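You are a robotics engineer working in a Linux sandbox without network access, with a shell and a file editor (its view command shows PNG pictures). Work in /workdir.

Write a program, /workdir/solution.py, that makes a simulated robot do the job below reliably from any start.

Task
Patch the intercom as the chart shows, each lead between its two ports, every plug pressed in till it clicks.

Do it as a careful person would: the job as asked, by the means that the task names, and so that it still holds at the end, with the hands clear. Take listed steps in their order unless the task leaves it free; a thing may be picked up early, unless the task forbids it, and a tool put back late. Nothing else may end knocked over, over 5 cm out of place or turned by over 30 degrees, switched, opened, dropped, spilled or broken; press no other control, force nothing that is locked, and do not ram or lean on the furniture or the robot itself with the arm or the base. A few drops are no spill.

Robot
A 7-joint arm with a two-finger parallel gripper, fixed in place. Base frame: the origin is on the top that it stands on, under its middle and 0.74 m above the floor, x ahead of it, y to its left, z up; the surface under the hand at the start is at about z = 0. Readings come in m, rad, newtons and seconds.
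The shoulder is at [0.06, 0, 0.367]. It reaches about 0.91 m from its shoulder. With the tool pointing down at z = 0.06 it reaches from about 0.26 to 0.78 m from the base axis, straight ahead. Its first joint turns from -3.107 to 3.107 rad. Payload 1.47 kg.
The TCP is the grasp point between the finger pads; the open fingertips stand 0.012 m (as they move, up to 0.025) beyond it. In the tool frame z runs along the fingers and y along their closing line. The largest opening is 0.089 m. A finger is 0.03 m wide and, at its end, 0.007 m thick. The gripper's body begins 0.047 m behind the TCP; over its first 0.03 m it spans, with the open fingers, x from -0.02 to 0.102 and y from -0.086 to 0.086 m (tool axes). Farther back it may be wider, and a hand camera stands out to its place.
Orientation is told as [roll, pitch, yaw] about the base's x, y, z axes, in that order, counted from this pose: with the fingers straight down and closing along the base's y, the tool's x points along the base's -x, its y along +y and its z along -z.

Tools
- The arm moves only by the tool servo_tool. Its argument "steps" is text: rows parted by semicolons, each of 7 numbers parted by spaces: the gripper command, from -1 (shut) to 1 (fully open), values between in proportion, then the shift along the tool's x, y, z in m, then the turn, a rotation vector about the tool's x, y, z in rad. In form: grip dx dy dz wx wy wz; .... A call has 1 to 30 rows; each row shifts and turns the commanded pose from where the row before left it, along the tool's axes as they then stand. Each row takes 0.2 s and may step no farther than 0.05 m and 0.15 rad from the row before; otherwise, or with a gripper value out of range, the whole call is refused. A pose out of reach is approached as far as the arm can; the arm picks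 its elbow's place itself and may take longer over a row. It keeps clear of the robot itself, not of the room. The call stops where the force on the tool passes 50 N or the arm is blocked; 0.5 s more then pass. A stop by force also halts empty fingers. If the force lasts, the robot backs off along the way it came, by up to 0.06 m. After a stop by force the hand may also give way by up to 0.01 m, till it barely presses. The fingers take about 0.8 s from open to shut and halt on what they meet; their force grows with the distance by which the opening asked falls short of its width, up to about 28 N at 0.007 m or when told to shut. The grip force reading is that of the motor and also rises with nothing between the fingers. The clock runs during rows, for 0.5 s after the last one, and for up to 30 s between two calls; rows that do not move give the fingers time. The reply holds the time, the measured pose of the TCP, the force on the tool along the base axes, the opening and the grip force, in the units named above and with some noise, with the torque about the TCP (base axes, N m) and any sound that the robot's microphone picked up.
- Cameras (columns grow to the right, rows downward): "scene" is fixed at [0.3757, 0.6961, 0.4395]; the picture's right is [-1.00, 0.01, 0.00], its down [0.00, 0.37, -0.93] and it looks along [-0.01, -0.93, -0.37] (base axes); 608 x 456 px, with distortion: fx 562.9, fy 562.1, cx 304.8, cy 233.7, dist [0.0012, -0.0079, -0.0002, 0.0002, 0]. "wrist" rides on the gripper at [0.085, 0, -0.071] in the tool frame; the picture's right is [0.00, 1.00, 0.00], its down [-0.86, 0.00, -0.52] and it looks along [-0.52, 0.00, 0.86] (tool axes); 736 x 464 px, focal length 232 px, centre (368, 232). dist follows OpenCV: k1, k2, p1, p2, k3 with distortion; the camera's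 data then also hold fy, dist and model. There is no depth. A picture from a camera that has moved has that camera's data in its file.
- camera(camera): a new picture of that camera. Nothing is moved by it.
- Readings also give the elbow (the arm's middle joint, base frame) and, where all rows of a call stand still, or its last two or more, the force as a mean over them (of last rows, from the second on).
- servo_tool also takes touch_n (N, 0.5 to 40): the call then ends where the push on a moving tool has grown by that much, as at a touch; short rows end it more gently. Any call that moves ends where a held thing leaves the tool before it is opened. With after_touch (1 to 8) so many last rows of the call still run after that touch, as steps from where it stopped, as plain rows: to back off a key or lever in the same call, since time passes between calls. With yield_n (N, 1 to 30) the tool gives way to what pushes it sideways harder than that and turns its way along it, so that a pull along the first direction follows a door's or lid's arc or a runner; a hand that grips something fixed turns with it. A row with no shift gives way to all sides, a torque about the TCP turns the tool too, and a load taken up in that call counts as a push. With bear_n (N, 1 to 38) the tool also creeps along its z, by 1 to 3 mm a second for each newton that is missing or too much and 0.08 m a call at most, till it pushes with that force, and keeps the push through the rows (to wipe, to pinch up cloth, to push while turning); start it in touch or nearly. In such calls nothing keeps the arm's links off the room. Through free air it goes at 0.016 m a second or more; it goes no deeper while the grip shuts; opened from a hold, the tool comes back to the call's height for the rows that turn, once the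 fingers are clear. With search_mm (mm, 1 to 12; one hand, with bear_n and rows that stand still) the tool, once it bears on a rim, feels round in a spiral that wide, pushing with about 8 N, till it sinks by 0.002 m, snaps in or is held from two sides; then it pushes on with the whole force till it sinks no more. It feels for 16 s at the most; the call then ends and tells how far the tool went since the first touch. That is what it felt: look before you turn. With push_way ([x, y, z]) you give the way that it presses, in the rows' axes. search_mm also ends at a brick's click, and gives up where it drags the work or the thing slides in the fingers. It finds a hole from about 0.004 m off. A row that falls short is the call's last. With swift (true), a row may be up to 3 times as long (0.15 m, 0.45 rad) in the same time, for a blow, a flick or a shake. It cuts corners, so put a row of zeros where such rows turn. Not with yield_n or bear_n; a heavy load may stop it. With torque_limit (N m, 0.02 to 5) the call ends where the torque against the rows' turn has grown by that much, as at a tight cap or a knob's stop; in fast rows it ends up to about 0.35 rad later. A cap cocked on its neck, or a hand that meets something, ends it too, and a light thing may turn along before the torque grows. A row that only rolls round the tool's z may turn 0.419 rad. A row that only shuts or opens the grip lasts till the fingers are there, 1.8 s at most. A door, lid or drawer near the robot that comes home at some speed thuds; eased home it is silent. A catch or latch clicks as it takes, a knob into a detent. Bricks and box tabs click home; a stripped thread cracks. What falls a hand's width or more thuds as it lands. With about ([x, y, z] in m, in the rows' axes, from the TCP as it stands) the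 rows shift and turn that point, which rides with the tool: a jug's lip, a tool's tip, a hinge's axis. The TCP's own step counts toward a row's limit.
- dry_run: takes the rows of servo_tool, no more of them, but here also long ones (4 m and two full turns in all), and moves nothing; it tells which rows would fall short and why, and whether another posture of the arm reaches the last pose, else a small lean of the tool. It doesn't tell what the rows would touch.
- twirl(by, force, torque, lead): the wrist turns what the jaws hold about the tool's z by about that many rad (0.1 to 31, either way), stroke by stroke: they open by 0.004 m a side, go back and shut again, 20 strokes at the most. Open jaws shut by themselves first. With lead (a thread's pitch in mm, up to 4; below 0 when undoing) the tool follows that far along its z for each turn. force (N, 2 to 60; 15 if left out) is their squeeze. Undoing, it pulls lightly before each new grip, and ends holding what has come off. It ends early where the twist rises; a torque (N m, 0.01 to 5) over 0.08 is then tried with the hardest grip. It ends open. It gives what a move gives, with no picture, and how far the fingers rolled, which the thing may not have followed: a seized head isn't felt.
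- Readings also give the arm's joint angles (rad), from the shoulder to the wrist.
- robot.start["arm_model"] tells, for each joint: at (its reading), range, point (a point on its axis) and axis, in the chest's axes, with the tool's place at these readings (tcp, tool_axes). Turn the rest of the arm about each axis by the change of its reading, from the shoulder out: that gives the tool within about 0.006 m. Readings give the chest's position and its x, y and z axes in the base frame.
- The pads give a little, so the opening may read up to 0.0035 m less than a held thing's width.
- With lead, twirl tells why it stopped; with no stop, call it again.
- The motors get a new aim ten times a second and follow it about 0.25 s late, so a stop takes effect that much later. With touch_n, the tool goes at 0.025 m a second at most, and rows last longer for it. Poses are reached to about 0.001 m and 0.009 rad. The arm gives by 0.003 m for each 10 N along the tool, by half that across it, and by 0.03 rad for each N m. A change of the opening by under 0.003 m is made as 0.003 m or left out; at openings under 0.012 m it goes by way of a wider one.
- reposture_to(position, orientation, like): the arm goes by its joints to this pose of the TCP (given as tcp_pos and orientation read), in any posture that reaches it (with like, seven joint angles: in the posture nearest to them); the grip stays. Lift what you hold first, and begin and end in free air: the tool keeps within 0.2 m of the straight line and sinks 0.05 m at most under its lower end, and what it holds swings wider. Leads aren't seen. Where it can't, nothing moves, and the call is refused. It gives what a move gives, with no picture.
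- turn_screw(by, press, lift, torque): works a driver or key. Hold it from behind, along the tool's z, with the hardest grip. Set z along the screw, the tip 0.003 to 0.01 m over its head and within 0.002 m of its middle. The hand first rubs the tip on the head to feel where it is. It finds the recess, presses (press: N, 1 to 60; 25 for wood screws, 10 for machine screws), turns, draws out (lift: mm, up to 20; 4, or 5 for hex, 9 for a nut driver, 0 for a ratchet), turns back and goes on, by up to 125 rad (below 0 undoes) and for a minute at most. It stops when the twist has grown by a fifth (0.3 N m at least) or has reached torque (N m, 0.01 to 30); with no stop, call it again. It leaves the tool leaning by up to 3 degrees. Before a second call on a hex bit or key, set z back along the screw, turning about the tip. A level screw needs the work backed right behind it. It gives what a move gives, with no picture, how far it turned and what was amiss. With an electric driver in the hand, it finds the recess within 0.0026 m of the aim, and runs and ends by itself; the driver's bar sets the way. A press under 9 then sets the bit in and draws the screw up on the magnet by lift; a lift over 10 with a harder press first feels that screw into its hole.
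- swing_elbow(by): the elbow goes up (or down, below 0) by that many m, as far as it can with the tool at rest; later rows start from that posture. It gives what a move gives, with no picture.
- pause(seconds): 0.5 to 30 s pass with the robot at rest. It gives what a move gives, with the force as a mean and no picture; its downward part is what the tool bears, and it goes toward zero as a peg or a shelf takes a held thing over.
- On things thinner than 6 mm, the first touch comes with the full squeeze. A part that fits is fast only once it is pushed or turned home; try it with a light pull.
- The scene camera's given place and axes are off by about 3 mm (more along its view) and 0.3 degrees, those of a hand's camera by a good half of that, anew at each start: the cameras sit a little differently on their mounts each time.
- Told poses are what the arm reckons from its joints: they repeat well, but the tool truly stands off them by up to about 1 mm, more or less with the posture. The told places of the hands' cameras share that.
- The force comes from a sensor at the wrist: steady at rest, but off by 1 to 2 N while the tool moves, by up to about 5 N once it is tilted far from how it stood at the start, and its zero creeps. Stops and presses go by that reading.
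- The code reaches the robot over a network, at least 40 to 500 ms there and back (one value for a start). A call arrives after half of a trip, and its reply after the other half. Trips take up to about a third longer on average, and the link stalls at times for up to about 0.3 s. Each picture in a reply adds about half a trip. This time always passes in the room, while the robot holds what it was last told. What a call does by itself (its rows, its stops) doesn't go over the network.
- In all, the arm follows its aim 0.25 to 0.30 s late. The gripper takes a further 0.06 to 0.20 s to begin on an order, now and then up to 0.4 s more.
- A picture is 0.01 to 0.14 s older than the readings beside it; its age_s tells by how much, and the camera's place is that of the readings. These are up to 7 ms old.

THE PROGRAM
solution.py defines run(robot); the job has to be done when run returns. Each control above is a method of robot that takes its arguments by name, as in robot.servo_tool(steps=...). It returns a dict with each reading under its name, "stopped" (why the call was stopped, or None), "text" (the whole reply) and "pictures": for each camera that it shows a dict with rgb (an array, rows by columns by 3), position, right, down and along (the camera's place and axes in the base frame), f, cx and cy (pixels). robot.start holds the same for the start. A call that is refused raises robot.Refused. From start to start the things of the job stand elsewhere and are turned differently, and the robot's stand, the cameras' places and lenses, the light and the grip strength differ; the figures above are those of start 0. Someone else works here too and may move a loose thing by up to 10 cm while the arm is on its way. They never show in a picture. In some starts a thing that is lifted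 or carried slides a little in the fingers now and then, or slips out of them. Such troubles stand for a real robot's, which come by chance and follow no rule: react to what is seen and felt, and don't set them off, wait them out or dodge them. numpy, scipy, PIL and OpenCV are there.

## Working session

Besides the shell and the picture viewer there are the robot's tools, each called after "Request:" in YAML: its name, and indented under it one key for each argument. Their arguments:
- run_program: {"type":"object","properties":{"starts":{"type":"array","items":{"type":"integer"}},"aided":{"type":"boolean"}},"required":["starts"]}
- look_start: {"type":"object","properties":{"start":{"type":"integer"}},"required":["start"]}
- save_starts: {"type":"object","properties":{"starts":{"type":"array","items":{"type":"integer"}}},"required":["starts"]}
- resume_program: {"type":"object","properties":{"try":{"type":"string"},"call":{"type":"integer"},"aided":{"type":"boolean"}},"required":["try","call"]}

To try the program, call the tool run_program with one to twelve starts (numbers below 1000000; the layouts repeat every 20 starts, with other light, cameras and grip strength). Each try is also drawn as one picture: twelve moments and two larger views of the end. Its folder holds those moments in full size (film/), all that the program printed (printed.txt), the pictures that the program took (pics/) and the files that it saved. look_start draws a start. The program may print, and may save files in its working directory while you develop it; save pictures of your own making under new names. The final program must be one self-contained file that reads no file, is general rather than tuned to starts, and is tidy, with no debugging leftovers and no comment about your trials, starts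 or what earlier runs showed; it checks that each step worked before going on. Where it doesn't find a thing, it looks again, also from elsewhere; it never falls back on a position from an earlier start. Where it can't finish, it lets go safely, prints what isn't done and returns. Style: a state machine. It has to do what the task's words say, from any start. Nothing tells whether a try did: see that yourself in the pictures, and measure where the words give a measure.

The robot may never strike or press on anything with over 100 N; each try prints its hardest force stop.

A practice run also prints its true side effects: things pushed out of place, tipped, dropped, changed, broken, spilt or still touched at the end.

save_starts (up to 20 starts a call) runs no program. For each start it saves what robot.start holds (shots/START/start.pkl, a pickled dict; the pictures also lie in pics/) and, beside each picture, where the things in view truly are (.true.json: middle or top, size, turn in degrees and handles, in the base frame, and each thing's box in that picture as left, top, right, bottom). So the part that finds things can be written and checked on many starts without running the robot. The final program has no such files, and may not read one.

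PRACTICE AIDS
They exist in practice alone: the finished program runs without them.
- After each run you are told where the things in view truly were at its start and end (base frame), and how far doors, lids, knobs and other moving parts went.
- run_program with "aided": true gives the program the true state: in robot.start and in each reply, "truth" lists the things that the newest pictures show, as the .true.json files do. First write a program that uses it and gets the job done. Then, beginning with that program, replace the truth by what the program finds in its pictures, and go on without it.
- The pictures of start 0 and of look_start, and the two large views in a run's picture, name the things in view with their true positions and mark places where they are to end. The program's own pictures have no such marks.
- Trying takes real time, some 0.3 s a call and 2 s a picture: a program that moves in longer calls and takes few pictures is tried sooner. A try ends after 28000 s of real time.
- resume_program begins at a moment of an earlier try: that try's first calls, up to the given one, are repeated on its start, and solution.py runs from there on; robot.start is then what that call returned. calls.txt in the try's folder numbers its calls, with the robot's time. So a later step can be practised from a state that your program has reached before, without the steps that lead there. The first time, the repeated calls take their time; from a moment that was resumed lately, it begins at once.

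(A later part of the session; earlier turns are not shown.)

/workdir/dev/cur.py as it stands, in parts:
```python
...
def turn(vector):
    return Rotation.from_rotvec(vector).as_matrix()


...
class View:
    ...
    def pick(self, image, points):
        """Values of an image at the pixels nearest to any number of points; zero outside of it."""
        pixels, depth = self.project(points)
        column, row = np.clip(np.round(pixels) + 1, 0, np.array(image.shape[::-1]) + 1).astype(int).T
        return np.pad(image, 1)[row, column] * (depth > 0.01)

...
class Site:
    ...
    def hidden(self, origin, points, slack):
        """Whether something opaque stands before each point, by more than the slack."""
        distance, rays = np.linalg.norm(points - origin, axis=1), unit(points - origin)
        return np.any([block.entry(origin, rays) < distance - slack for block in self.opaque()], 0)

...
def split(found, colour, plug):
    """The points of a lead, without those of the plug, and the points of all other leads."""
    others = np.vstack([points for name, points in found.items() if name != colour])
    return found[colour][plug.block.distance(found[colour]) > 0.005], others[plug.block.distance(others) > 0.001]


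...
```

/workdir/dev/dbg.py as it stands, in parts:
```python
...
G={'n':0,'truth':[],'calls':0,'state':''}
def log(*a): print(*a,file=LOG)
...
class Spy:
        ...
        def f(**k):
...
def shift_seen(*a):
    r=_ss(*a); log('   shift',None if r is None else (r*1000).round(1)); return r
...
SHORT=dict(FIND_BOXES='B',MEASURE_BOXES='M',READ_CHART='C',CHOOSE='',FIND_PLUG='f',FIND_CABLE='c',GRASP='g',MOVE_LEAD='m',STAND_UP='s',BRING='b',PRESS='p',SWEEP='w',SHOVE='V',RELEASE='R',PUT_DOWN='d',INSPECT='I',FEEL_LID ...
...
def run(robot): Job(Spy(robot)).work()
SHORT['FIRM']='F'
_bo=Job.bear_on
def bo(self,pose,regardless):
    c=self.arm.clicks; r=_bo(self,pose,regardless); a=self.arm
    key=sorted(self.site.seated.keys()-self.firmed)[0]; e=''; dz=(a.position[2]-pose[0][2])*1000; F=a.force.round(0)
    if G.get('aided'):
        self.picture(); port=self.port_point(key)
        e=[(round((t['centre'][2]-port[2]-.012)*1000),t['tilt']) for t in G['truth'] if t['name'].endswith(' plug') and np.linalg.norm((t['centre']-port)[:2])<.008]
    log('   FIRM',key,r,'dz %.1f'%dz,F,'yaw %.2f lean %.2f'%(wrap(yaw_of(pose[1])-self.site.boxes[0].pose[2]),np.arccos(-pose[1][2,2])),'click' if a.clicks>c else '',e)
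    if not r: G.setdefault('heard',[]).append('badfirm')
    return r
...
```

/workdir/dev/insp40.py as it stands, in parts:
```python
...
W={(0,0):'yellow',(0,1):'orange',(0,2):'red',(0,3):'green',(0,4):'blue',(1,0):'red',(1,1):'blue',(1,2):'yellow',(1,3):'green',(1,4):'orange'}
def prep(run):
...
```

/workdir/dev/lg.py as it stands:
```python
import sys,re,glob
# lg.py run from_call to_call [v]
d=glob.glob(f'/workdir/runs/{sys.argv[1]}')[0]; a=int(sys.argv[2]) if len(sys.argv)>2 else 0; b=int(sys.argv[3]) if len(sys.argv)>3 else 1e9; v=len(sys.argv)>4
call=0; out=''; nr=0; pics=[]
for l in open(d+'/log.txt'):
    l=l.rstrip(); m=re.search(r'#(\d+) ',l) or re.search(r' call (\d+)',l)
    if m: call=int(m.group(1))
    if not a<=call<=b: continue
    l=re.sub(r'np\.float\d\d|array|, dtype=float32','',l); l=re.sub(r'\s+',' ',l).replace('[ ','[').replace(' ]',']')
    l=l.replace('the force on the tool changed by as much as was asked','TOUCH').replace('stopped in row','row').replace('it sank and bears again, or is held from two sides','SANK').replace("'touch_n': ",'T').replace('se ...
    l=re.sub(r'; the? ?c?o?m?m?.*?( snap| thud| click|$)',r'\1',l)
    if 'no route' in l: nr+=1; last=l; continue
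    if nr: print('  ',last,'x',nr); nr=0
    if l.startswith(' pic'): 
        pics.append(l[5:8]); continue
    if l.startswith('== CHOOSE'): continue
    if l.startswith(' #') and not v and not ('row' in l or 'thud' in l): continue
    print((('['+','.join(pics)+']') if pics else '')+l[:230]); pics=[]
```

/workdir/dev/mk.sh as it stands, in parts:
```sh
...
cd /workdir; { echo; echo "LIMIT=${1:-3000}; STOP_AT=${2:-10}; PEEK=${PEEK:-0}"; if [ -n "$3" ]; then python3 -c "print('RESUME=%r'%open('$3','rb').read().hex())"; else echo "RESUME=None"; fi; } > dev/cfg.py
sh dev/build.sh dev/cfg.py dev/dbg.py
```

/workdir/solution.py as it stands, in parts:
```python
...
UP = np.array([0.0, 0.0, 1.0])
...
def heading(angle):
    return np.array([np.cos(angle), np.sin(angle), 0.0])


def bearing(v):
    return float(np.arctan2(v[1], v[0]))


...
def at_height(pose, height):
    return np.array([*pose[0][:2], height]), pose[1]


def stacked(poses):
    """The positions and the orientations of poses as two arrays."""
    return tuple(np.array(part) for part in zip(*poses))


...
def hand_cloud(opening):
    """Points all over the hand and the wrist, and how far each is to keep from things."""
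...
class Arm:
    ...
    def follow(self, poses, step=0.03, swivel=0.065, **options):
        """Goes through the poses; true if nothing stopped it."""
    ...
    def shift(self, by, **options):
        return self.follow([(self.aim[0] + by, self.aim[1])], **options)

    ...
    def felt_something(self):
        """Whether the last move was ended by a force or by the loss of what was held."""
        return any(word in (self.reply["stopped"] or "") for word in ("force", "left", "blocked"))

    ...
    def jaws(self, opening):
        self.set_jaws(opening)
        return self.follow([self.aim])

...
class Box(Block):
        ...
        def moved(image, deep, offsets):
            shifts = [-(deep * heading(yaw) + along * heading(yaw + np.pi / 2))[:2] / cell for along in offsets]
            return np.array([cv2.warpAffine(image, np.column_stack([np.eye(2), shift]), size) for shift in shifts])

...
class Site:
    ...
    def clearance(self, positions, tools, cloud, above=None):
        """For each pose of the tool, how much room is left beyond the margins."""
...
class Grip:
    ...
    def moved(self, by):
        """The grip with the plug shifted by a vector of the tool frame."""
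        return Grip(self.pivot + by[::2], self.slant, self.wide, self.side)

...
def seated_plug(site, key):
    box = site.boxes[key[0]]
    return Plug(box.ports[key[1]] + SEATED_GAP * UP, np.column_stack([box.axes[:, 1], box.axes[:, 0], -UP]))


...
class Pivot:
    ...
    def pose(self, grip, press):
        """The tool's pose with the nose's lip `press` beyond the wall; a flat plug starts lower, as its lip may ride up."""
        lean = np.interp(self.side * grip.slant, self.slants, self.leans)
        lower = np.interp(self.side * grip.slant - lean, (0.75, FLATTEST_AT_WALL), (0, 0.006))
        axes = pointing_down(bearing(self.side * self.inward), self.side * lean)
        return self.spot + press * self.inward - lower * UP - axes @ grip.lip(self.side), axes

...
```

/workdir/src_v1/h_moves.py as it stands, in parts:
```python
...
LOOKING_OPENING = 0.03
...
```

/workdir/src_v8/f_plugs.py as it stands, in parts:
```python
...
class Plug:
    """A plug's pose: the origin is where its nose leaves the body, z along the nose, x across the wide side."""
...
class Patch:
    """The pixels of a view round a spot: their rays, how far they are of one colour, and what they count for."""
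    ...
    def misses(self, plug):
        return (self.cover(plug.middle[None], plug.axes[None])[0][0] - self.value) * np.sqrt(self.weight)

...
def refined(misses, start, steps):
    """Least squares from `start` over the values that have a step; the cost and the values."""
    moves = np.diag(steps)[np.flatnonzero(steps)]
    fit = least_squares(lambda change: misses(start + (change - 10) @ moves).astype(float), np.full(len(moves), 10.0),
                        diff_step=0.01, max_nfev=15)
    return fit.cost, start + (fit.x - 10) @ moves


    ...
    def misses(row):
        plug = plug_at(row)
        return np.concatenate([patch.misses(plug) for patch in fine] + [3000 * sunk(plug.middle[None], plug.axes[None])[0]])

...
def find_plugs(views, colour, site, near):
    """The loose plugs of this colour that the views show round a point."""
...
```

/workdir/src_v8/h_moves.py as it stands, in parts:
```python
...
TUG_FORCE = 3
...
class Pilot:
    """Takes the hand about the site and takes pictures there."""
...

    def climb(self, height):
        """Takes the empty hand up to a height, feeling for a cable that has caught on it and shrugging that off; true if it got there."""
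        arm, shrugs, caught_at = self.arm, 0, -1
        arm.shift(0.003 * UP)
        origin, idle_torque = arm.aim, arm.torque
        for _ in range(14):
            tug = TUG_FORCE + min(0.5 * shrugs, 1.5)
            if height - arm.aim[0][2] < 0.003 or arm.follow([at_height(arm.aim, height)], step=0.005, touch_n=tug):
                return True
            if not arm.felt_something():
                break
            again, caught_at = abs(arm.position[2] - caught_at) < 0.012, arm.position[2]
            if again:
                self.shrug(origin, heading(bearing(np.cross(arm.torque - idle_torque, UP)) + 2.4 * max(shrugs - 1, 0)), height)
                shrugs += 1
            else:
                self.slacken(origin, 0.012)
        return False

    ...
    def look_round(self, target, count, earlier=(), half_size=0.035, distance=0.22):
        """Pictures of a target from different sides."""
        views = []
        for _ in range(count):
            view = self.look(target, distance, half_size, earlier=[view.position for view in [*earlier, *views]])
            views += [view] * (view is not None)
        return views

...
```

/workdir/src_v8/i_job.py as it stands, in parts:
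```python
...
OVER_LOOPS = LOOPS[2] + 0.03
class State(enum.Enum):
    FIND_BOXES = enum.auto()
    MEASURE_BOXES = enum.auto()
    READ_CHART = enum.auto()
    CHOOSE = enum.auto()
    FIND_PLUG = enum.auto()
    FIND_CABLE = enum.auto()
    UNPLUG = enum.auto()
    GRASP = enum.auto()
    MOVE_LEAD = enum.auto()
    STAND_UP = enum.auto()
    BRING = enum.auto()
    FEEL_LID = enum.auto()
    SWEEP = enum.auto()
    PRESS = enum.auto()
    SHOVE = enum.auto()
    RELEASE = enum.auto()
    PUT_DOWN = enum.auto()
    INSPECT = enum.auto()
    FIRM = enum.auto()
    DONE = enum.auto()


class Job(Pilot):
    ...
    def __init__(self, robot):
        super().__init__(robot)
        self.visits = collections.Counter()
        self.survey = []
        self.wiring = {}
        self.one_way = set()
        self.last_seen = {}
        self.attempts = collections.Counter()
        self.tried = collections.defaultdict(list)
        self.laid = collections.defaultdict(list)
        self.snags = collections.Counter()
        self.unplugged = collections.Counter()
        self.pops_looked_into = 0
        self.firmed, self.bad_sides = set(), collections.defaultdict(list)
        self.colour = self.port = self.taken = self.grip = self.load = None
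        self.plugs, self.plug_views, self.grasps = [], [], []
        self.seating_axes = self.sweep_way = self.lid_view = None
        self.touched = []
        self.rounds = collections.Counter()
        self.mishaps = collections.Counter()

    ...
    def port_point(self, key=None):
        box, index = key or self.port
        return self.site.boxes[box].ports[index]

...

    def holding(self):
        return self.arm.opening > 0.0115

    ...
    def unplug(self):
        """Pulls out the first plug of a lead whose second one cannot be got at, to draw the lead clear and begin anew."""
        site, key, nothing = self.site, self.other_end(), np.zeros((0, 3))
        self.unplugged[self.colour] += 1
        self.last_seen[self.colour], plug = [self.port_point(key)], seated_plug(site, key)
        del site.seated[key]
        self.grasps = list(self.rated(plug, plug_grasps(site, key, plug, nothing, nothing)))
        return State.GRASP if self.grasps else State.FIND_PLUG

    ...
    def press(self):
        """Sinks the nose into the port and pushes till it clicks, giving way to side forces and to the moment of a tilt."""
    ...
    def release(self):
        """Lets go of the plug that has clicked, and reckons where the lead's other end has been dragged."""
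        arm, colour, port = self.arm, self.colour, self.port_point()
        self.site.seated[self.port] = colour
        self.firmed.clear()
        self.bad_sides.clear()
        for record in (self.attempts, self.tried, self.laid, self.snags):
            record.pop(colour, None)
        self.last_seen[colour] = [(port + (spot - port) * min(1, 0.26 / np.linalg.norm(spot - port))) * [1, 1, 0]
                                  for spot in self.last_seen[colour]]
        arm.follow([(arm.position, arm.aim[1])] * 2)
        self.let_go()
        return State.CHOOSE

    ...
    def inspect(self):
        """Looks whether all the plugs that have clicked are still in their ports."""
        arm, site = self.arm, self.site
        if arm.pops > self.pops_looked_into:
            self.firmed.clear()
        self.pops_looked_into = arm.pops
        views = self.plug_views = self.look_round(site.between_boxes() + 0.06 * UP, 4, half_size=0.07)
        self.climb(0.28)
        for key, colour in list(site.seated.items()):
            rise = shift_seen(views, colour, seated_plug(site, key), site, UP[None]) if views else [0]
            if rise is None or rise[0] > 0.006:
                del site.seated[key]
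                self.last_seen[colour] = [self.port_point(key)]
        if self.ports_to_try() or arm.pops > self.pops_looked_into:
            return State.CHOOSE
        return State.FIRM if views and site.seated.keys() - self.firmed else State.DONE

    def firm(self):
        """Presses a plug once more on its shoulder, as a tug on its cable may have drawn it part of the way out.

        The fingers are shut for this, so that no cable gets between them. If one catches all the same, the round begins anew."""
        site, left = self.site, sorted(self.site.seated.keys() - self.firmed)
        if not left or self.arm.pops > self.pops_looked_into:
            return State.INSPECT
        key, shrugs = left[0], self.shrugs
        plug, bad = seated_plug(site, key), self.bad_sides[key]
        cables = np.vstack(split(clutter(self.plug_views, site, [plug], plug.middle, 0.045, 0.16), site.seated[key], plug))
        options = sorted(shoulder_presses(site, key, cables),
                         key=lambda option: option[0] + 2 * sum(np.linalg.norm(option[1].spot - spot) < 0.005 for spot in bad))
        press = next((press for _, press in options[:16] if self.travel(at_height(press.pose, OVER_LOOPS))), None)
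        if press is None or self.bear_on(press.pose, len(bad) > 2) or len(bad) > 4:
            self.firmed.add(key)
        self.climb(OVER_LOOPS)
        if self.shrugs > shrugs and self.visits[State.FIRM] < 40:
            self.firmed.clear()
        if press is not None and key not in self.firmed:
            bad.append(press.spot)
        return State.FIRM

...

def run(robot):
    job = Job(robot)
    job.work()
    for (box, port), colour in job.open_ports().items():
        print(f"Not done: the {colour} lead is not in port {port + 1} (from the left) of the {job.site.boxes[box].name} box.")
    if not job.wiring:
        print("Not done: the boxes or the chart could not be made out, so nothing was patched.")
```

```bash
cd /workdir && python - <<'E'
import re
def sub(f,a,b):
    s=open(f).read(); assert s.count(a)==1,(a,s.count(a)); open(f,'w').write(s.replace(a,b))
H='src/h_moves.py'; J='src/i_job.py'
sub(H,'''    def climb(self, height):
''','''    def make_room(self):
        """Moves the hand a little toward the middle of its reach, for an arm that cannot go on up; true if it moved."""
        arm, before = self.arm, self.arm.position
        out = (before - arm.chain.foot) * [1, 1, 0]
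        shifts = [np.copysign(0.03, 0.45 - np.linalg.norm(out)) * heading(bearing(out) + angle) for angle in (0, 0.6, -0.6, 1.1, -1.1)]
        room = self.site.clearance(*stacked((before + shift, arm.axes) for shift in shifts), hand_cloud(round(arm.opening, 2)))
        if room.max() > -0.004:
            arm.shift(shifts[np.argmax(np.minimum(room, 0))], step=0.005, touch_n=TUG_FORCE)
        return np.linalg.norm(arm.position - before) > 0.005

    def climb(self, height):
''')
sub(H,'''            if not arm.felt_something():
                break
            again,''','''            if not arm.felt_something() and self.make_room():
                continue
            again,''')
sub(J,'''    FIRM = enum.auto()
''','''    FIRM = enum.auto()
    RECHECK = enum.auto()
''')
sub(J,'''        self.firmed, self.bad_sides = set(), collections.defaultdict(list)
''','''        self.firmed, self.bad_sides = set(), collections.defaultdict(list)
        self.misfits, self.redone = collections.Counter(), collections.Counter()
''')
sub(J,'''    def holding(self):
''','''    def reopen(self, key):
        """Counts a port as open again, with its plug to be looked for there."""
        self.last_seen[self.site.seated.pop(key)] = [self.port_point(key)]

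    def holding(self):
''')
sub(J,'''        self.last_seen[self.colour], plug = [self.port_point(key)], seated_plug(site, key)
        del site.seated[key]
''','''        self.reopen(key)
        plug = seated_plug(site, key)
''')
sub(J,'''        self.firmed.clear()
        self.bad_sides.clear()
''','''        for record in (self.firmed, self.bad_sides, self.misfits):
            record.clear()
''')
sub(J,'''                del site.seated[key]
                self.last_seen[colour] = [self.port_point(key)]
''','''                self.reopen(key)
''')
sub(J,'''        key, shrugs = left[0], self.shrugs
        plug, bad''','''        key = self.port = left[0]
        shrugs, plug, bad''')
sub(J,'''shrugs, plug, bad = seated_plug(site, key), self.bad_sides[key]''','''shrugs, plug, bad = self.shrugs, seated_plug(site, key), self.bad_sides[key]''')
s=open(J).read()
a=s.index("        if press is None or self.bear_on("); b=s.index("\n\ndef run(robot):")
s=s[:a]+'''        if press is None:
            return State.RECHECK
        rise = self.bear_on(press.pose, len(bad) > 2)
        home = rise is not None and -0.003 < rise < 0.001
        self.misfits[key] += rise is not None and not home
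        self.climb(OVER_LOOPS)
        if self.shrugs > shrugs and self.visits[State.FIRM] < 40:
            self.firmed.clear()
        elif home:
            self.firmed.add(key)
        if key not in self.firmed:
            bad.append(press.spot)
        return State.FIRM if home or len(bad) < 6 else State.RECHECK

    def bear_on(self, pose, regardless):
        """Comes down with the shut fingers to a pose and pushes there; how far above it they stop, or None if a cable kept them off."""
        arm, level = self.arm, pose[0][2]
        arm.jaws(0)
        if arm.opening > 0.002:
            arm.jaws(LOOKING_OPENING)
            return None
        if arm.follow([at_height(pose, level + 0.014)], step=0.005, touch_n=4):
            arm.follow([at_height(pose, level - 0.003)], step=0.002, touch_n=4)
        if arm.position[2] > level + (0.016 if regardless else 0.007):
            return None
        arm.follow([at_height(pose, level - 0.008)], step=0.001, touch_n=22)
        return arm.position[2] - level

    def recheck(self):
        """Decides on a plug whose shoulder was not felt at its right height: it is put in anew if it felt or looks too high."""
        site, key = self.site, self.port
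        plug = seated_plug(site, key)
        views = self.look_round(plug.middle, 4)
        rise = shift_seen(views, site.seated[key], plug, site, UP[None]) if views else None
        if self.redone[key] < 2 and (self.misfits[key] > 1 or rise is not None and rise[0] > 0.003):
            self.redone[key] += 1
            self.reopen(key)
            return State.CHOOSE
        self.firmed.add(key)
        return State.FIRM
'''+s[b:]
open(J,'w').write(s)
sub('dev/dbg.py',"SHORT['FIRM']='F'","SHORT['FIRM']='F'; SHORT['RECHECK']='K'\n_mr=Pilot.make_room\ndef mr(self):\n    r=_mr(self); log('   MAKEROOM',r,self.arm.position,self.arm.angles); G.setdefault('heard',[]).append('room'); return r\nPilot.make_room=mr")
sub('dev/dbg.py',"    if not r: G.setdefault","    if r is None or not -.003<r<.001: G.setdefault")
E
diff -r src_v8 src; PEEK=1 sh dev/mk.sh 3000 10 dev/s300a.st && sed -i 's/if rise is None or rise\[0\] > 0.006:/if rise is None or rise[0] > 0.06:/' solution.py
```

```text
diff -r src_v8/h_moves.py src/h_moves.py
64a65,74
>     def make_room(self):
>         """Moves the hand a little toward the middle of its reach, for an arm that cannot go on up; true if it moved."""
>         arm, before = self.arm, self.arm.position
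>         out = (before - arm.chain.foot) * [1, 1, 0]
>         shifts = [np.copysign(0.03, 0.45 - np.linalg.norm(out)) * heading(bearing(out) + angle) for angle in (0, 0.6, -0.6, 1.1, -1.1)]
>         room = self.site.clearance(*stacked((before + shift, arm.axes) for shift in shifts), hand_cloud(round(arm.opening, 2)))
>         if room.max() > -0.004:
>             arm.shift(shifts[np.argmax(np.minimum(room, 0))], step=0.005, touch_n=TUG_FORCE)
>         return np.linalg.norm(arm.position - before) > 0.005
> 
74,75c84,85
<             if not arm.felt_something():
<                 break
---
>             if not arm.felt_something() and self.make_room():
>                 continue
diff -r src_v8/i_job.py src/i_job.py
28a29
>     RECHECK = enum.auto()
51a53
>         self.misfits, self.redone = collections.Counter(), collections.Counter()
84a87,90
>     def reopen(self, key):
>         """Counts a port as open again, with its plug to be looked for there."""
>         self.last_seen[self.site.seated.pop(key)] = [self.port_point(key)]
> 
232,233c238,239
<         self.last_seen[self.colour], plug = [self.port_point(key)], seated_plug(site, key)
<         del site.seated[key]
---
>         self.reopen(key)
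>         plug = seated_plug(site, key)
531,532c537,538
<         self.firmed.clear()
<         self.bad_sides.clear()
---
>         for record in (self.firmed, self.bad_sides, self.misfits):
>             record.clear()
562,563c568
<                 del site.seated[key]
<                 self.last_seen[colour] = [self.port_point(key)]
---
>                 self.reopen(key)
575,576c580,581
<         key, shrugs = left[0], self.shrugs
<         plug, bad = seated_plug(site, key), self.bad_sides[key]
---
>         key = self.port = left[0]
>         shrugs, plug, bad = self.shrugs, seated_plug(site, key), self.bad_sides[key]
581,582c586,590
<         if press is None or self.bear_on(press.pose, len(bad) > 2) or len(bad) > 4:
<             self.firmed.add(key)
---
>         if press is None:
>             return State.RECHECK
>         rise = self.bear_on(press.pose, len(bad) > 2)
>         home = rise is not None and -0.003 < rise < 0.001
>         self.misfits[key] += rise is not None and not home
586c594,596
<         if press is not None and key not in self.firmed:
---
>         elif home:
>             self.firmed.add(key)
>         if key not in self.firmed:
588c598
<         return State.FIRM
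---
>         return State.FIRM if home or len(bad) < 6 else State.RECHECK
591c601
<         """Comes down with the shut fingers to a pose and pushes there; true if they came to a firm stop at its height."""
---
>         """Comes down with the shut fingers to a pose and pushes there; how far above it they stop, or None if a cable kept them off."""
596c606
<             return False
---
>             return None
600c610
<             return False
---
>             return None
602c612,625
<         return -0.003 < arm.position[2] - level < 0.001
---
>         return arm.position[2] - level
> 
>     def recheck(self):
>         """Decides on a plug whose shoulder was not felt at its right height: it is put in anew if it felt or looks too high."""
>         site, key = self.site, self.port
>         plug = seated_plug(site, key)
>         views = self.look_round(plug.middle, 4)
>         rise = shift_seen(views, site.seated[key], plug, site, UP[None]) if views else None
>         if self.redone[key] < 2 and (self.misfits[key] > 1 or rise is not None and rise[0] > 0.003):
>             self.redone[key] += 1
>             self.reopen(key)
>             return State.CHOOSE
>         self.firmed.add(key)
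>         return State.FIRM
```

Request:
resume_program:
  try: "040_start300"
  call: 100
  aided: true

```text
start 300: the program ran to its end; ended at 486 s after 151 calls; force stops 0; side effects: none; picture: runs/051_start300/film.png
truly, at the start (base frame, m): red patch lead middle [0.39, 0.085, 0.003]; red plug middle [0.29, 0.147, 0.007], turned -111.0 degrees; red plug middle [0.275, 0.107, 0.007], turned -111.0 degrees; blue patch lead middle [0.176, -0.455, 0.004]; blue plug middle [0.113, -0.355, 0.007], turned -136.0 degrees; blue plug middle [0.082, -0.387, 0.007], turned -140.0 degrees; yellow patch lead middle [0.501, -0.109, 0.003]; yellow plug middle [0.466, -0.034, 0.007], turned -144.0 degrees; yellow plug middle [0.432, -0.059, 0.007], turned -144.0 degrees; green patch lead middle [0.067, -0.379, 0.003]; green plug middle [0.001, -0.283, 0.007], turned -135.0 degrees; green plug middle [-0.029, -0.312, 0.007], turned -135.0 degrees; orange patch lead middle [0.583, -0.032, 0.003]; orange plug middle [0.556, 0.077, 0.007], turned -165.0 degrees; orange plug middle [0.515, 0.066, 0.007], turned -165.0 degrees; patch chart middle [0.5, -0.3, 0.133], turned -135.0 degrees
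truly, at the end (base frame, m): red patch lead middle [0.39, 0.085, 0.003]; red plug middle [0.275, 0.107, 0.007], turned -111.0 degrees; blue patch lead middle [0.138, -0.305, 0.049]; blue plug middle [0.142, -0.213, 0.042], turned 45.0 degrees; blue plug middle [0.012, -0.33, 0.007], turned -104.0 degrees; yellow patch lead middle [0.501, -0.109, 0.003]; yellow plug middle [0.466, -0.034, 0.007], turned -144.0 degrees; yellow plug middle [0.432, -0.059, 0.007], turned -144.0 degrees; green patch lead middle [0.066, -0.379, 0.003]; green plug middle [0.001, -0.283, 0.007], turned -135.0 degrees; green plug middle [-0.032, -0.313, 0.007], turned -137.0 degrees; orange patch lead middle [0.583, -0.032, 0.003]; orange plug middle [0.556, 0.077, 0.007], turned -165.0 degrees; orange plug middle [0.515, 0.066, 0.007], turned -165.0 degrees; patch chart middle [0.5, -0.3, 0.133], turned -135.0 degrees
IFFFFFFK B0:fgsblwlwpRIFFI | seated 1 t 486 real 406 Counter({'badfirm': 6, 'pop': 1, 'snap': 1})
```

```bash
cd /workdir && python dev/lg.py "051_start300" 10 400 | grep -v "repost\| n1 \|T3.0" | cut -c1-200
```

```text
 shift [8.7]
== FIRM None None call 10 t 191 real 14
 #15 t208 n9 {T4} [0.141 -0.234 0.087] F [0.6 -0.5 1.5] w 0.0 J -0.1 -0.0 -2.8 row 7: TOUCH
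 #16 t211 n14 {T22} [0.142 -0.238 0.084] F [0.5 1. 2.9] w 0.0 J -0.1 0.0 -2.8 row 12: TOUCH
[004] FIRM (0, 4) 0.0029 dz 2.9 [0. 1. 3.] yaw 2.36 lean 0.00 [(4, 12)]
== FIRM None (0, 4) call 19 t 217 real 47
 #24 t234 n9 {T4} [0.167 -0.214 0.083] F [0.6 -0.1 0.7] w 0.0 J 0.1 -0.5 2.5 row 7: TOUCH
 #25 t237 n13 {T22} [0.168 -0.216 0.082] F [-0.1 1.7 4.1] w 0.0 J 0.1 -0.6 2.6 row 11: TOUCH
[005] FIRM (0, 4) 0.003014434793258164 dz 3.0 [-0. 2. 4.] yaw -2.36 lean 0.15 [(4, 12)]
== FIRM None (0, 4) call 28 t 243 real 70
 #33 t260 n9 {T4} [0.128 -0.201 0.086] F [-0.6 0.6 0.3] w 0.0 J -0.2 0.1 -2.9 row 9: TOUCH
 #34 t262 n12 {T22} [0.129 -0.202 0.085] F [-0.7 0.8 -1.] w 0.0 J -0.2 0.1 -3.0 row 8: TOUCH
[006] FIRM (0, 4) 0.001931290819050191 dz 1.9 [-1. 1. -1.] yaw 2.36 lean 0.15 [(4, 11)]
== FIRM None (0, 4) call 37 t 269 real 93
[007] FIRM (0, 4) -0.006047479785672313 dz -6.0 [-1. 2. 8.] yaw -2.36 lean 0.30 [(4, 13)]
== FIRM None (0, 4) call 46 t 294 real 128
 #50 t309 n22 {T4} [0.141 -0.234 0.102] F [0.6 0. 0.7] w 0.0 J -0.1 -0.0 -2.8 row 22: TOUCH
[008] FIRM (0, 4) None dz 21.7 [1. 0. 1.] yaw 2.36 lean 0.00 [(5, 13)]
== FIRM None (0, 4) call 53 t 314 real 156
[009] FIRM (0, 4) -0.007885565206741843 dz -7.9 [2. -0. 2.] yaw -2.36 lean 0.15 [(5, 13)]
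== RECHECK None (0, 4) call 62 t 340 real 184
[010,011,012,013] shift [1.1]
== FIND_PLUG blue (0, 4) call 73 t 352 real 201
[014,015,016] plug [0.138 -0.215 0.049] nose [0.18 0.15 -0.97] x.up 0.23 err [0.7 2.7 -0.3] 17deg
 grasps 44 [(0.29, 0.06, [10.0, 17.0], 0.03, False), (0.32, 0.07, [10.0, 17.0], 0.03, False)]
== GRASP blue (0, 4) call 79 t 358 real 212
[017] shift [0.4 -0.2]
== STAND_UP blue (0, 4) call 86 t 372 real 230
== BRING blue (0, 4) call 86 t 372 real 230
== FEEL_LID blue (0, 4) call 88 t 377 real 244
[018] #92 t383 n13 {T3} [0.134 -0.198 0.084] F [0.2 0.4 0.8] w 0.014 J 0.1 0.4 0.8 row 7: TOUCH
== SWEEP blue (0, 4) call 92 t 383 real 259
 #94 t385 n11 {T4} [0.137 -0.2 0.084] F [0.3 0.3 -0.3] w 0.014 J 0.1 0.4 0.8 row 3: TOUCH
== FEEL_LID blue (0, 4) call 94 t 385 real 263
[019] #98 t392 n13 {T3} [0.134 -0.22 0.083] F [0.1 0.4 -0.2] w 0.014 J 0.1 0.4 0.8 row 8: TOUCH
== SWEEP blue (0, 4) call 98 t 392 real 276
== PRESS blue (0, 4) call 100 t 394 real 280
 #102 t396 n9 {T7} [0.145 -0.209 0.082] F [-0.9 0.1 0.1] w 0.014 J 0.1 0.4 0.8 row 2: TOUCH
 #103 t407 n3 {'bear_n': 12, 'search_mm': 4} [0.141 -0.213 0.077] F [-1. 0.8 4.3] w 0.014 J 0.1 0.5 0.7 row 3: SANK
== RELEASE blue (0, 4) call 111 t 418 real 323
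== INSPECT blue (0, 4) call 116 t 430 real 333
[020,021,022,023] shift [-1.7]
== FIRM blue (0, 4) call 127 t 445 real 351
 #131 t460 n9 {T4} [0.142 -0.234 0.081] F [0.5 -0.1 0.4] w 0.0 J -0.1 -0.0 -2.8 row 9: TOUCH
 #132 t463 n9 {T22} [0.142 -0.234 0.081] F [0.1 -0.5 1.9] w 0.0 J -0.1 -0.0 -2.8 row 9: TOUCH
[024] FIRM (0, 4) -0.00010000000000000286 dz -0.1 [0. -0. 2.] yaw 2.36 lean 0.00 [(0, 3)]
== FIRM blue (0, 4) call 135 t 469 real 389
== INSPECT blue (0, 4) call 135 t 469 real 389
[025,026,027,028] shift [-1.]
```

```bash
cd /workdir && grep -n "^def find_plugs" -A62 src/f_plugs.py; cat > dev/insp40b.py <<'E'
from insp40 import *
def one(run):
    try: site,fs,views=prep(run)
    except Exception as e: return f'{run} {e}'
    out=run[-12:]
    for part in (fs[-8:-4],fs[-4:]):
        vs=views(part); out+='\n  '+part[0].split('/')[-1][:4]
        for k,c in W.items():
            site.seated={a:b for a,b in W.items() if a!=k}; home=seated_plug(site,k)
            P=[p for p in find_plugs(vs,c,site,home.middle) if np.linalg.norm(p.middle-home.middle)<.02]
            out+=' |'+(f"{(P[0].middle-home.middle)[2]*1e3:4.1f} {np.degrees(np.arccos(-P[0].nose[2])):3.0f}" if P else '   -    ')
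    return out
if __name__=='__main__':
    with Pool(4) as p:
        for o in p.map(one,[r for r in sorted(glob.glob('/workdir/runs/040_*')) if '302' not in r and '309' not in r][:8]): print(o)
E
cd dev; time OMP_NUM_THREADS=1 timeout 550 python insp40b.py
```

```text
203:def find_plugs(views, colour, site, near):
204-    """The loose plugs of this colour that the views show round a point."""
205-    plugs, taken = [], site.seated_blocks(colour)
206-    for spot in plug_spots(views, colour, site):
207-        if len(taken) < 2 and np.linalg.norm(spot - near) < 0.08 and all(block.distance(spot) > 0.003 for block in taken):
208-            plug = fit_plug(views, colour, spot, site, taken)
209-            if plug:
210-                plugs.append(plug)
211-                taken.append(plug.block)
212-    return plugs
213-
214-
215-def fit_held(view, colour, grips):
216-    """The one of the grips at which a view shows the held plug's colour end at its nose; None if it shows no such edge."""
217-    contrast = []
218-    for grip in grips:
219-        side = -1 if grip.slant < -0.9 else 1
220-        face = grid([side * BODY_HALF[int(grip.wide)]], (-0.003, 0, 0.003), np.arange(-0.0055, 0.006, 0.001))
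221-        points = view.tcp + (grip.plug().origin + face @ turn([0, grip.slant, 0]).T) @ view.tool.T
222-        contrast.append(-2 * np.mean(view.sample(view.colour[colour], points[None])[0] * np.sign(face[:, 2])))
223-    return grips[np.argmax(contrast)] if max(contrast) > 0.4 else None
224-
225-
226-def shift_seen(views, colour, plug, site, ways):
227-    """How far along the given ways the views show the plug from where it should be; None if it is not there."""
228-    def visible(view, points):
229-        return view.pick(view.clear, points) * ~site.hidden(view.position, points, 0.012)
230-
231-    def moved(amounts):
232-        return Plug(plug.origin + amounts @ ways, plug.axes)
233-
234-    patches = [Patch(view, colour, plug.middle, 0.0009, visible) for view in views]
235-    _, amounts = refined(lambda row: np.concatenate([patch.misses(moved(row)) for patch in patches] + [row / 0.003]),
236-                         np.zeros(len(ways)), [0.001] * len(ways))
237-    area, gain = np.sum([patch.support(moved(amounts)) for patch in patches], 0)
238-    return amounts if gain >= 0.05 * area else None
239-
240-
241-def clutter(views, site, plugs, around, reach, top):
242-    """By colour, the points round a place at which the views show leads besides the given plugs.
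243-
244-    What a pixel shows is put as low as the views allow, so that their rays do not meet in empty air."""
245-    steps = np.arange(-reach, reach, 0.003)
246-    points = around * [1, 1, 0] + grid(steps, steps, np.arange(0.002, top, 0.003))
247-    kept = np.all([block.distance(points) > 0 for block in site.opaque()] + [site.chart_blocks()[0].distance(points) > 0.008], 0)
248-    points, denials = points[kept], np.zeros(kept.sum(), int)
249-    for view in views:
250-        empty = view.pick(view.clear * (cv2.dilate(view.coloured, np.ones((3, 3))) < 0.45), points) > 0
251-        empty[empty] = ~site.hidden(view.position, points[empty], 0.002)
252-        kept = denials + empty <= len(views) // 6
253-        points, denials = points[kept], (denials + empty)[kept]
254-    shown = np.array([[view.pick(cv2.dilate(view.colour[name], np.ones((3, 3))), points) > 0.45 for name in COLOURS] for view in views])
255-    shown &= np.array([(view.pick(view.clear, points) > 0) & ~site.hidden(view.position, points, 0.002) for view in views])[:, None]
256-    lift = np.minimum.reduce([points[:, 2]] + [box.distance(points) for box in site.boxes])
257-    fresh, label = [np.ones(view.grey.shape, np.uint8) for view in views], np.full(len(points), -1)
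258-    for view, image in zip(views, fresh):
259-        for plug in plugs:
260-            view.blank(image, plug.block)
261-    screened = (lift < 0.0045) & np.any([plug.block.distance(points) < 0.01 for plug in plugs], 0)
262-    for low, high in ((0, 0.0045), (0.0045, 0.015), (0.015, 0.03), (0.03, top)):
263-        votes = sum(seen * view.pick(image, points) for seen, view, image in zip(shown, views, fresh))
264-        found = (lift > low) & (lift <= high) & (votes.max(0) - 3 * denials >= 2 - screened)
265-        label[found] = votes.argmax(0)[found]
040_start300
  797_ |   -     |-0.8   0 |-0.5   3 |   -     |   -     |-0.8   3 |-1.4   3 | 1.6   6 |-0.0   2 |-0.3   6
  995_ |-1.5   1 |-1.0   1 |   -     |   -     |   -     |-0.8  90 |   -     | 2.3  61 | 0.9   7 |-0.8   0
040_start304
  873_ |-5.0  79 |   -     |   -     |   -     |   -     | 0.7  85 |-0.5   1 |   -     |-0.3   6 |-1.3   4
  972_ |   -     |   -     |   -     |   -     |-0.3   2 |-1.3   2 | 0.8   6 |-1.1  80 | 1.1   0 |-1.4   1
040_start305
  840_ |-1.4   2 |   -     |   -     |   -     |   -     |-1.5   0 |-0.8   0 |-1.5   2 |-1.5   2 |-1.5   1
  959_ |   -     |-0.0   2 |   -     |   -     |   -     |-1.4   1 |-0.6   1 |-0.0 143 | 3.4 153 |   -    
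040_start307
  889_ |-0.7   1 |   -     |-0.0   0 |   -     |   -     | 3.6 100 |   -     | 1.2   4 |-0.9   0 | 1.7   6
  1002 |-1.0   0 |   -     |   -     |   -     |-0.5   3 |-0.3   0 | 1.8   2 | 0.4  70 | 1.2   3 |   -    
040_start308
  747_ | 2.2   5 |   -     |   -     |   -     |   -     | 3.6 161 |-1.3   0 |-3.1  87 | 2.8   9 |-3.3 115
  944_ | 2.4  11 |   -     |-1.2   0 |   -     |   -     |   -     | 0.5   8 |-1.5  78 | 0.5   3 | 1.8   5
040_start310
  956_ |-1.5   1 |-0.4   3 |   -     |   -     |   -     | 2.6 114 |-1.3   3 | 0.9   5 | 1.3   5 |-0.4   2
  1065 |-1.5   2 |-1.5   0 |   -     |   -     |   -     |-0.7   3 |-0.2   3 | 3.9 146 | 4.9 144 | 0.2   4
040_start311
  1274 |   -     |-0.5   2 |   -     |   -     |   -     |   -     |-1.4   1 |-1.1   4 |-1.1   2 |-3.6  75
  1435 |   -     |   -     |   -     |   -     |-0.1   1 |-1.0   2 |-0.4   2 |-0.5   2 |-1.0   3 |-3.7  90
040_start312
  1657 |   -     |   -     |-0.8   2 |   -     |   -     |-0.7   2 | 8.4   6 |-0.7   0 |-0.7   4 |   -    
  1792 |-0.5   5 |-0.9   3 |-0.8   2 |   -     |   -     |-1.3   2 | 5.4  50 | 0.3   0 |-1.4   3 |-1.4   3
real	1m51.163s
user	3m35.501s
sys	0m2.168s
```

```bash
cd /workdir && sed -n '/^class Patch/,/^def find_plugs/p' src/f_plugs.py; cat > dev/insp40c.py <<'E'
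from insp40 import *
def stance(views,colour,plug,site):
    def visible(view, points): return view.pick(view.clear, points) * ~site.hidden(view.position, points, 0.012)
    throat=plug.origin+0.005*plug.nose
    def moved(a):
        R=turn(np.cross(UP,a)/0.02); return Plug(throat+R@(plug.origin-throat+a[2]*UP),R@plug.axes)
    patches=[Patch(view,colour,plug.middle,0.0009,visible) for view in views]
    fits=[refined(lambda row: np.concatenate([p.misses(moved(row)) for p in patches]+[row/0.003]),np.array(s),[0.001]*3) for s in ([0,0,0.],[0,0,.005])]
    return min(fits,key=lambda f:f[0])[1]
def fmt(a): return f" |{a[2]*1e3:4.1f} {np.degrees(np.linalg.norm(a[:2])/.02):3.0f}"
def one(run):
    try: site,fs,views=prep(run)
    except Exception as e: return f'{run} {e}'
    out=run[-12:]
    for part in (fs[-8:-4],fs[-4:]):
        vs=views(part); out+='\n  '+part[0].split('/')[-1][:4]
        for k,c in W.items(): out+=fmt(stance(vs,c,seated_plug(site,k),site))
    if '300' in run:
        for r,sl in (('051',slice(0,4)),('051',slice(10,14)),('050',slice(10,14)),('051',slice(20,24))):
            vs=views(sorted(f for f in glob.glob(f'/workdir/runs/{r}_start300/pics/*_wrist.json') if '/000' not in f)[sl]); out+=f'\n  {r}'+fmt(stance(vs,'blue',seated_plug(site,(0,4)),site))
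    return out
if __name__=='__main__':
    with Pool(4) as p:
        for o in p.map(one,[r for r in sorted(glob.glob('/workdir/runs/040_*')) if '302' not in r and '309' not in r]): print(o)
E
cd dev; time OMP_NUM_THREADS=1 timeout 550 python insp40c.py
```

```text
class Patch:
    """The pixels of a view round a spot: their rays, how far they are of one colour, and what they count for."""

    def __init__(self, view, colour, spot, cell, visible):
        sight = unit(spot - view.position)
        across = unit(np.cross(sight, view.axes[:, 0]))
        disc = grid(*[np.arange(-0.034, 0.0341, cell)] * 2)
        points = spot + disc[np.linalg.norm(disc, axis=1) < 0.034] @ np.array([across, np.cross(sight, across)])
        value, coloured = (view.sample(image, points[None])[0] for image in (view.colour[colour], view.coloured))
        weight = visible(view, points) * (1 - (coloured - value))
        kept = weight > 0.05
        self.camera, self.rays = view.position, unit(points[kept] - view.position).astype(np.float32)
        self.value, self.weight = value[kept], weight[kept].astype(np.float32)
        self.area, self.blur = (100 * cell) ** 2, float(max(cell, 2.0 * view.project(spot)[1] / view.f))

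    def cover(self, middles, axes):
        """For each pose of a plug, how far its coloured parts and its bare nose cover each pixel."""
        offset = self.camera - (middles - BODY_MIDDLE * axes[:, :, 2])
        ways = axes.transpose(2, 0, 1)
        way, moment = ((rows.astype(np.float32) @ self.rays.T) for rows in (ways, np.cross(ways, offset)))
        (x, y, z), slope = np.abs(way), 1 / np.sqrt(1.0001 - way ** 2)

        def part(width, height, back, front, rounding):
            middle, half = (back + front) / 2, (front - back) / 2 - rounding
            width, height = width - rounding, height - rounding
            gaps = (np.abs(moment[0] + middle * way[1]) - height * z - half * y,
                    np.abs(moment[1] - middle * way[0]) - width * z - half * x,
                    np.abs(moment[2]) - width * y - height * x)
            return ramp(rounding - np.maximum.reduce([gap * scale for gap, scale in zip(gaps, slope)]), self.blur)

        body = part(0.008, 0.007, -0.025, 0, 0.002)
        tail = np.maximum(part(0.0036, 0.0036, -0.035, -0.02, 0.0036), part(0.002, 0.002, -0.041, -0.02, 0.002))
        nose = part(0.0058, 0.004, 0, 0.014, 0.0005)
        nose = nose * np.where((offset * ways[2]).sum(1)[:, None] > 0, np.float32(1), 1 - body)
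        return np.maximum(body, tail) * (1 - nose), nose

    def gain(self, middles, axes):
        """How much better a plug at each pose explains the pixels than none does, in square centimetres."""
        coloured, nose = self.cover(middles, axes)
        return (coloured @ (self.weight * (2 * self.value - 1)) - 0.5 * nose @ (self.weight * self.value)) * self.area

    def misses(self, plug):
        return (self.cover(plug.middle[None], plug.axes[None])[0][0] - self.value) * np.sqrt(self.weight)

    def support(self, plug):
        """The area of the plug that is in sight, and the gain from it."""
        pose = plug.middle[None], plug.axes[None]
        return self.cover(*pose)[0][0] @ self.weight * self.area, self.gain(*pose)[0]


def refined(misses, start, steps):
    """Least squares from `start` over the values that have a step; the cost and the values."""
    moves = np.diag(steps)[np.flatnonzero(steps)]
    fit = least_squares(lambda change: misses(start + (change - 10) @ moves).astype(float), np.full(len(moves), 10.0),
                        diff_step=0.01, max_nfev=15)
    return fit.cost, start + (fit.x - 10) @ moves


def plug_spots(views, colour, site):
    """Points at which the views show something of this colour as thick as a plug, the likeliest first."""
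    depths = [cv2.distanceTransform(np.uint8(view.colour[colour] * view.clear > 0.5), cv2.DIST_L2, 5) for view in views]
    lifts, trials, lows = np.arange(0.007, 0.09, 0.003), [], []
    for view, depth in zip(views, depths):
        pixels = np.argwhere((depth > 1.9) & (depth >= cv2.dilate(depth, np.ones((7, 7)))))[:, ::-1]
        rays = unit(view.rays(pixels))
        reach = site.first_hit(view.position, rays)
        thick = depth[pixels[:, 1], pixels[:, 0]] / view.f * reach * (rays @ view.axes[:, 2])
        kept = (rays[:, 2] < -0.2) & (thick > 0.004)
        kept &= np.all([block.entry(view.position, rays) > reach for block in site.chart_blocks()[:1] + site.seated_blocks(colour)], 0)
        along = reach[kept, None] + lifts / rays[kept, 2:]
        trials.append((view.position + along[..., None] * rays[kept, None]).reshape(-1, 3))
        lows.append(np.tile(lifts, kept.sum()))
    points, score = np.vstack(trials), -3.0 * np.concatenate(lows)
    if not len(points):
        return []
    for view, depth in zip(views, depths):
        own, any_colour, clear, thick = (view.pick(image, points) for image in (view.colour[colour], view.coloured, view.clear, depth))
        thick = thick * view.project(points)[1] / view.f
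        known = clear * (1 - (any_colour - own)) * (1 - site.hidden(view.position, points, 0.008))
        score += known * (np.clip(thick / 0.003 - 1.1, -1.1, 1.2) - 2 * ramp(thick - 0.013, 0.004))
    for block in site.seated_blocks(colour):
        score[block.distance(points) < 0.006] = -1
    spots = []
    while len(spots) < 5 and score.max() > 0.15:
        spots.append(points[np.argmax(score)])
        score[np.linalg.norm(points - spots[-1], axis=1) < 0.014] = -1
    return spots


def fit_plug(views, colour, spot, site, taken):
    """The plug round a spot whose outline suits the views best, or None; `taken` are blocks of other plugs."""
    outline = np.vstack([grid(*[(-h, h) for h in BODY_HALF]), grid((-.0058, .0058), (-.004, .004), [0.0265])])
    hollows = np.vstack([box.ports for box in site.boxes]) - 0.007 * UP

    def visible(view, points):
        rays = unit(points - view.position)
        free = np.all([np.isinf(block.entry(view.position, rays)) for block in taken], 0)
        return view.pick(view.clear, points) * free * ~site.hidden(view.position, points, 0.012)

    def sunk(middles, axes):
        points = middles[:, None] + outline @ axes.transpose(0, 2, 1)
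        height = np.minimum.reduce([points[..., 2]] + [box.distance(points) for box in site.boxes])
        tips = middles + (NOSE_LENGTH - BODY_MIDDLE) * axes[:, :, 2]
        in_port = np.linalg.norm(tips[:, None] - hollows, axis=-1).min(1) < 0.007
        height[in_port & (axes[:, 2, 2] < -0.9), 8:] = 0
        return np.maximum(-height - 0.0005, 0)

    def score(rows):
        middles, axes = rows[:, :3], nose_axes(*rows[:, 3:].T)
        return sum(patch.gain(middles, axes) for patch in rough) - 150 * sunk(middles, axes).sum(1)

    def plug_at(row):
        axes = nose_axes(*row[3:, None])[0]
        return Plug(row[:3] - BODY_MIDDLE * axes[:, 2], axes)

    def misses(row):
        plug = plug_at(row)
        return np.concatenate([patch.misses(plug) for patch in fine] + [3000 * sunk(plug.middle[None], plug.axes[None])[0]])

    rough = [Patch(view, colour, spot, 0.002, visible) for view in views]
    turns = grid(np.radians(np.arange(0, 360, 20)), np.radians([-85, -65, -45, -20, 0, 25, 55]), np.radians([0, 45]))
    first = best_of(score, np.hstack([np.tile(spot, (len(turns), 1)), turns]), [.003, .003, .002, .2, .2, .3], 7, 150)
    end_for_end = best_of(score, first[0] * [1, 1, 1, 1, -1, 1] + [0, 0, 0, np.pi, 0, 0], [.004, .004, .003, .25, .25, .3], 7, 150)
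    guess, gain = max(first, end_for_end, key=lambda found: found[1])
    if gain < 4:
        return None
    fine = [Patch(view, colour, guess[:3], 0.0009, visible) for view in views]
    fits = [refined(misses, guess + [0, 0, 0, 0, 0, roll], [.001, .001, .001, .05, .05, .1]) for roll in (0, np.pi / 2)]
    if abs(guess[4]) < 0.3 and guess[2] < 0.013:
        cost, row = refined(misses, np.array([*guess[:2], BODY_HALF[1], guess[3], 0, 0]), [.001, .001, 0, .05, 0, 0])
        fits.append((cost - 6 * len(views), row))
    plug = plug_at(min(fits, key=lambda fit: fit[0])[1])
    areas, gains = np.array([patch.support(plug) for patch in fine]).T
    return plug if (areas > 2.5).sum() >= 2 and gains.sum() > 0.62 * areas.sum() else None


def find_plugs(views, colour, site, near):
040_start300
  797_ |-4.8  15 |-0.7   2 |-0.2   3 |-0.4   1 | 6.0   6 |-1.3   3 |-1.8   2 | 1.0   3 |-0.0   2 | 0.1   6
  995_ |-1.5   1 |-0.9   1 |-0.6   3 |-0.5   1 | 4.9  11 |-3.6   2 |-1.3   5 |-0.1   3 | 0.0   0 |-1.7   1
  051 | 5.3  13
  051 | 4.7  12
  050 | 5.3  12
  051 |-0.3   4
040_start304
  873_ |-2.0   3 |-1.7   3 |-0.6   1 |-2.0   1 |-1.1   3 |-4.0   6 |-0.4   2 |-0.7   3 |-0.8   3 |-1.8   1
  972_ |-1.0   3 |-2.8   3 |-0.3   1 | 1.2   5 |-0.4   3 |-1.6   1 | 0.7   2 | 0.1   3 | 0.9   1 |-2.4   0
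040_start305
  840_ |-0.8   3 |-0.1   5 |-1.0   1 |-0.9   2 |-0.5   2 |-3.1   0 |-0.4   2 |-2.3   3 |-2.5   3 |-2.9   3
  959_ |-1.8   1 |-0.1   2 |-2.8   1 |-0.7   1 |-0.4   3 |-4.1   1 |-0.7   3 |-0.7   2 |-1.7   6 |-5.4   9
040_start307
  889_ |-0.6   1 |-0.3   1 | 0.3   1 |-0.5   2 |-0.5   1 |-1.2   3 | 0.4   1 | 0.7   1 |-0.8   0 | 0.4   2
  1002 |-1.2   1 |-1.7   1 |-1.3   0 |-1.0   2 |-0.8   2 |-0.7   3 | 0.3   0 |-0.5   1 | 0.6   2 |-1.4   5
040_start308
  747_ | 2.4   3 |-0.6   2 |-0.0   2 | 0.4   1 | 0.1   2 |-0.5   4 |-2.2   3 |-2.3   2 | 2.5   6 |-3.2   1
  944_ |-0.1   1 |-0.5   3 |-1.0   1 |-0.5   1 |-0.3   3 |-1.7   3 | 0.8   3 |-0.4   0 | 0.2   1 | 1.0   0
040_start310
  956_ |-1.4   3 |-0.4   2 |-0.2   4 |-1.5   1 |-1.0   3 |-0.6   2 |-1.8   1 | 0.5   4 | 0.7   1 |-0.1   1
  1065 |-1.4   1 |-2.0   1 |-1.2   2 |-0.9   1 |-1.3   2 |-4.9   5 | 0.2   1 |-0.8   1 |-0.1   1 |-0.2   2
040_start311
  1274 |-0.3   1 |-0.2   3 | 0.1   5 | 1.8   1 |-1.0   1 |-6.6  11 |-1.1   3 |-1.8   2 |-1.6   3 |-3.2   2
  1435 |-1.0   2 |-1.7   2 |-0.3   3 | 0.3   4 |-0.2   0 |-2.2   2 |-1.0   4 |-0.5   1 |-1.0   2 |-1.8   2
040_start312
  1657 | 0.7   3 |-0.8   1 |-0.7   2 |-1.2   1 |-1.5   4 |-0.7   2 | 0.1   2 |-0.8   2 |-0.9   2 |-6.0  14
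  1792 |-1.0   2 |-1.3   1 |-0.8   1 |-1.1   1 |-2.6   0 |-1.7   1 |-0.1   1 | 0.5   2 |-2.1   2 |-2.2   1
040_start315
  924_ |-0.2   2 |-0.1   3 | 1.3   2 | 3.1   4 |-0.5   1 | 0.1   5 |-1.5   0 |-0.2   2 | 0.4   1 |-5.9  16
  1055 |-1.2   1 |-1.0   1 |-0.4   0 |-0.1   3 |-2.0   1 |-0.9   1 |-1.7   1 |-2.2   2 |-1.6   2 |-0.4   1
040_start317
  857_ | 0.8   5 | 1.3   2 | 0.6   4 |-0.6   1 |-0.6   3 |-0.3   4 | 2.3   4 |-1.8   4 |-1.2   1 |-2.5   2
  1000 |-1.2   1 | 1.3   2 |-0.1   2 | 0.0   1 |-0.8   1 |-1.2   1 |-1.0   2 |-1.2   3 |-0.6   1 |-4.1  12
real	0m59.855s
user	1m53.262s
sys	0m2.610s
```

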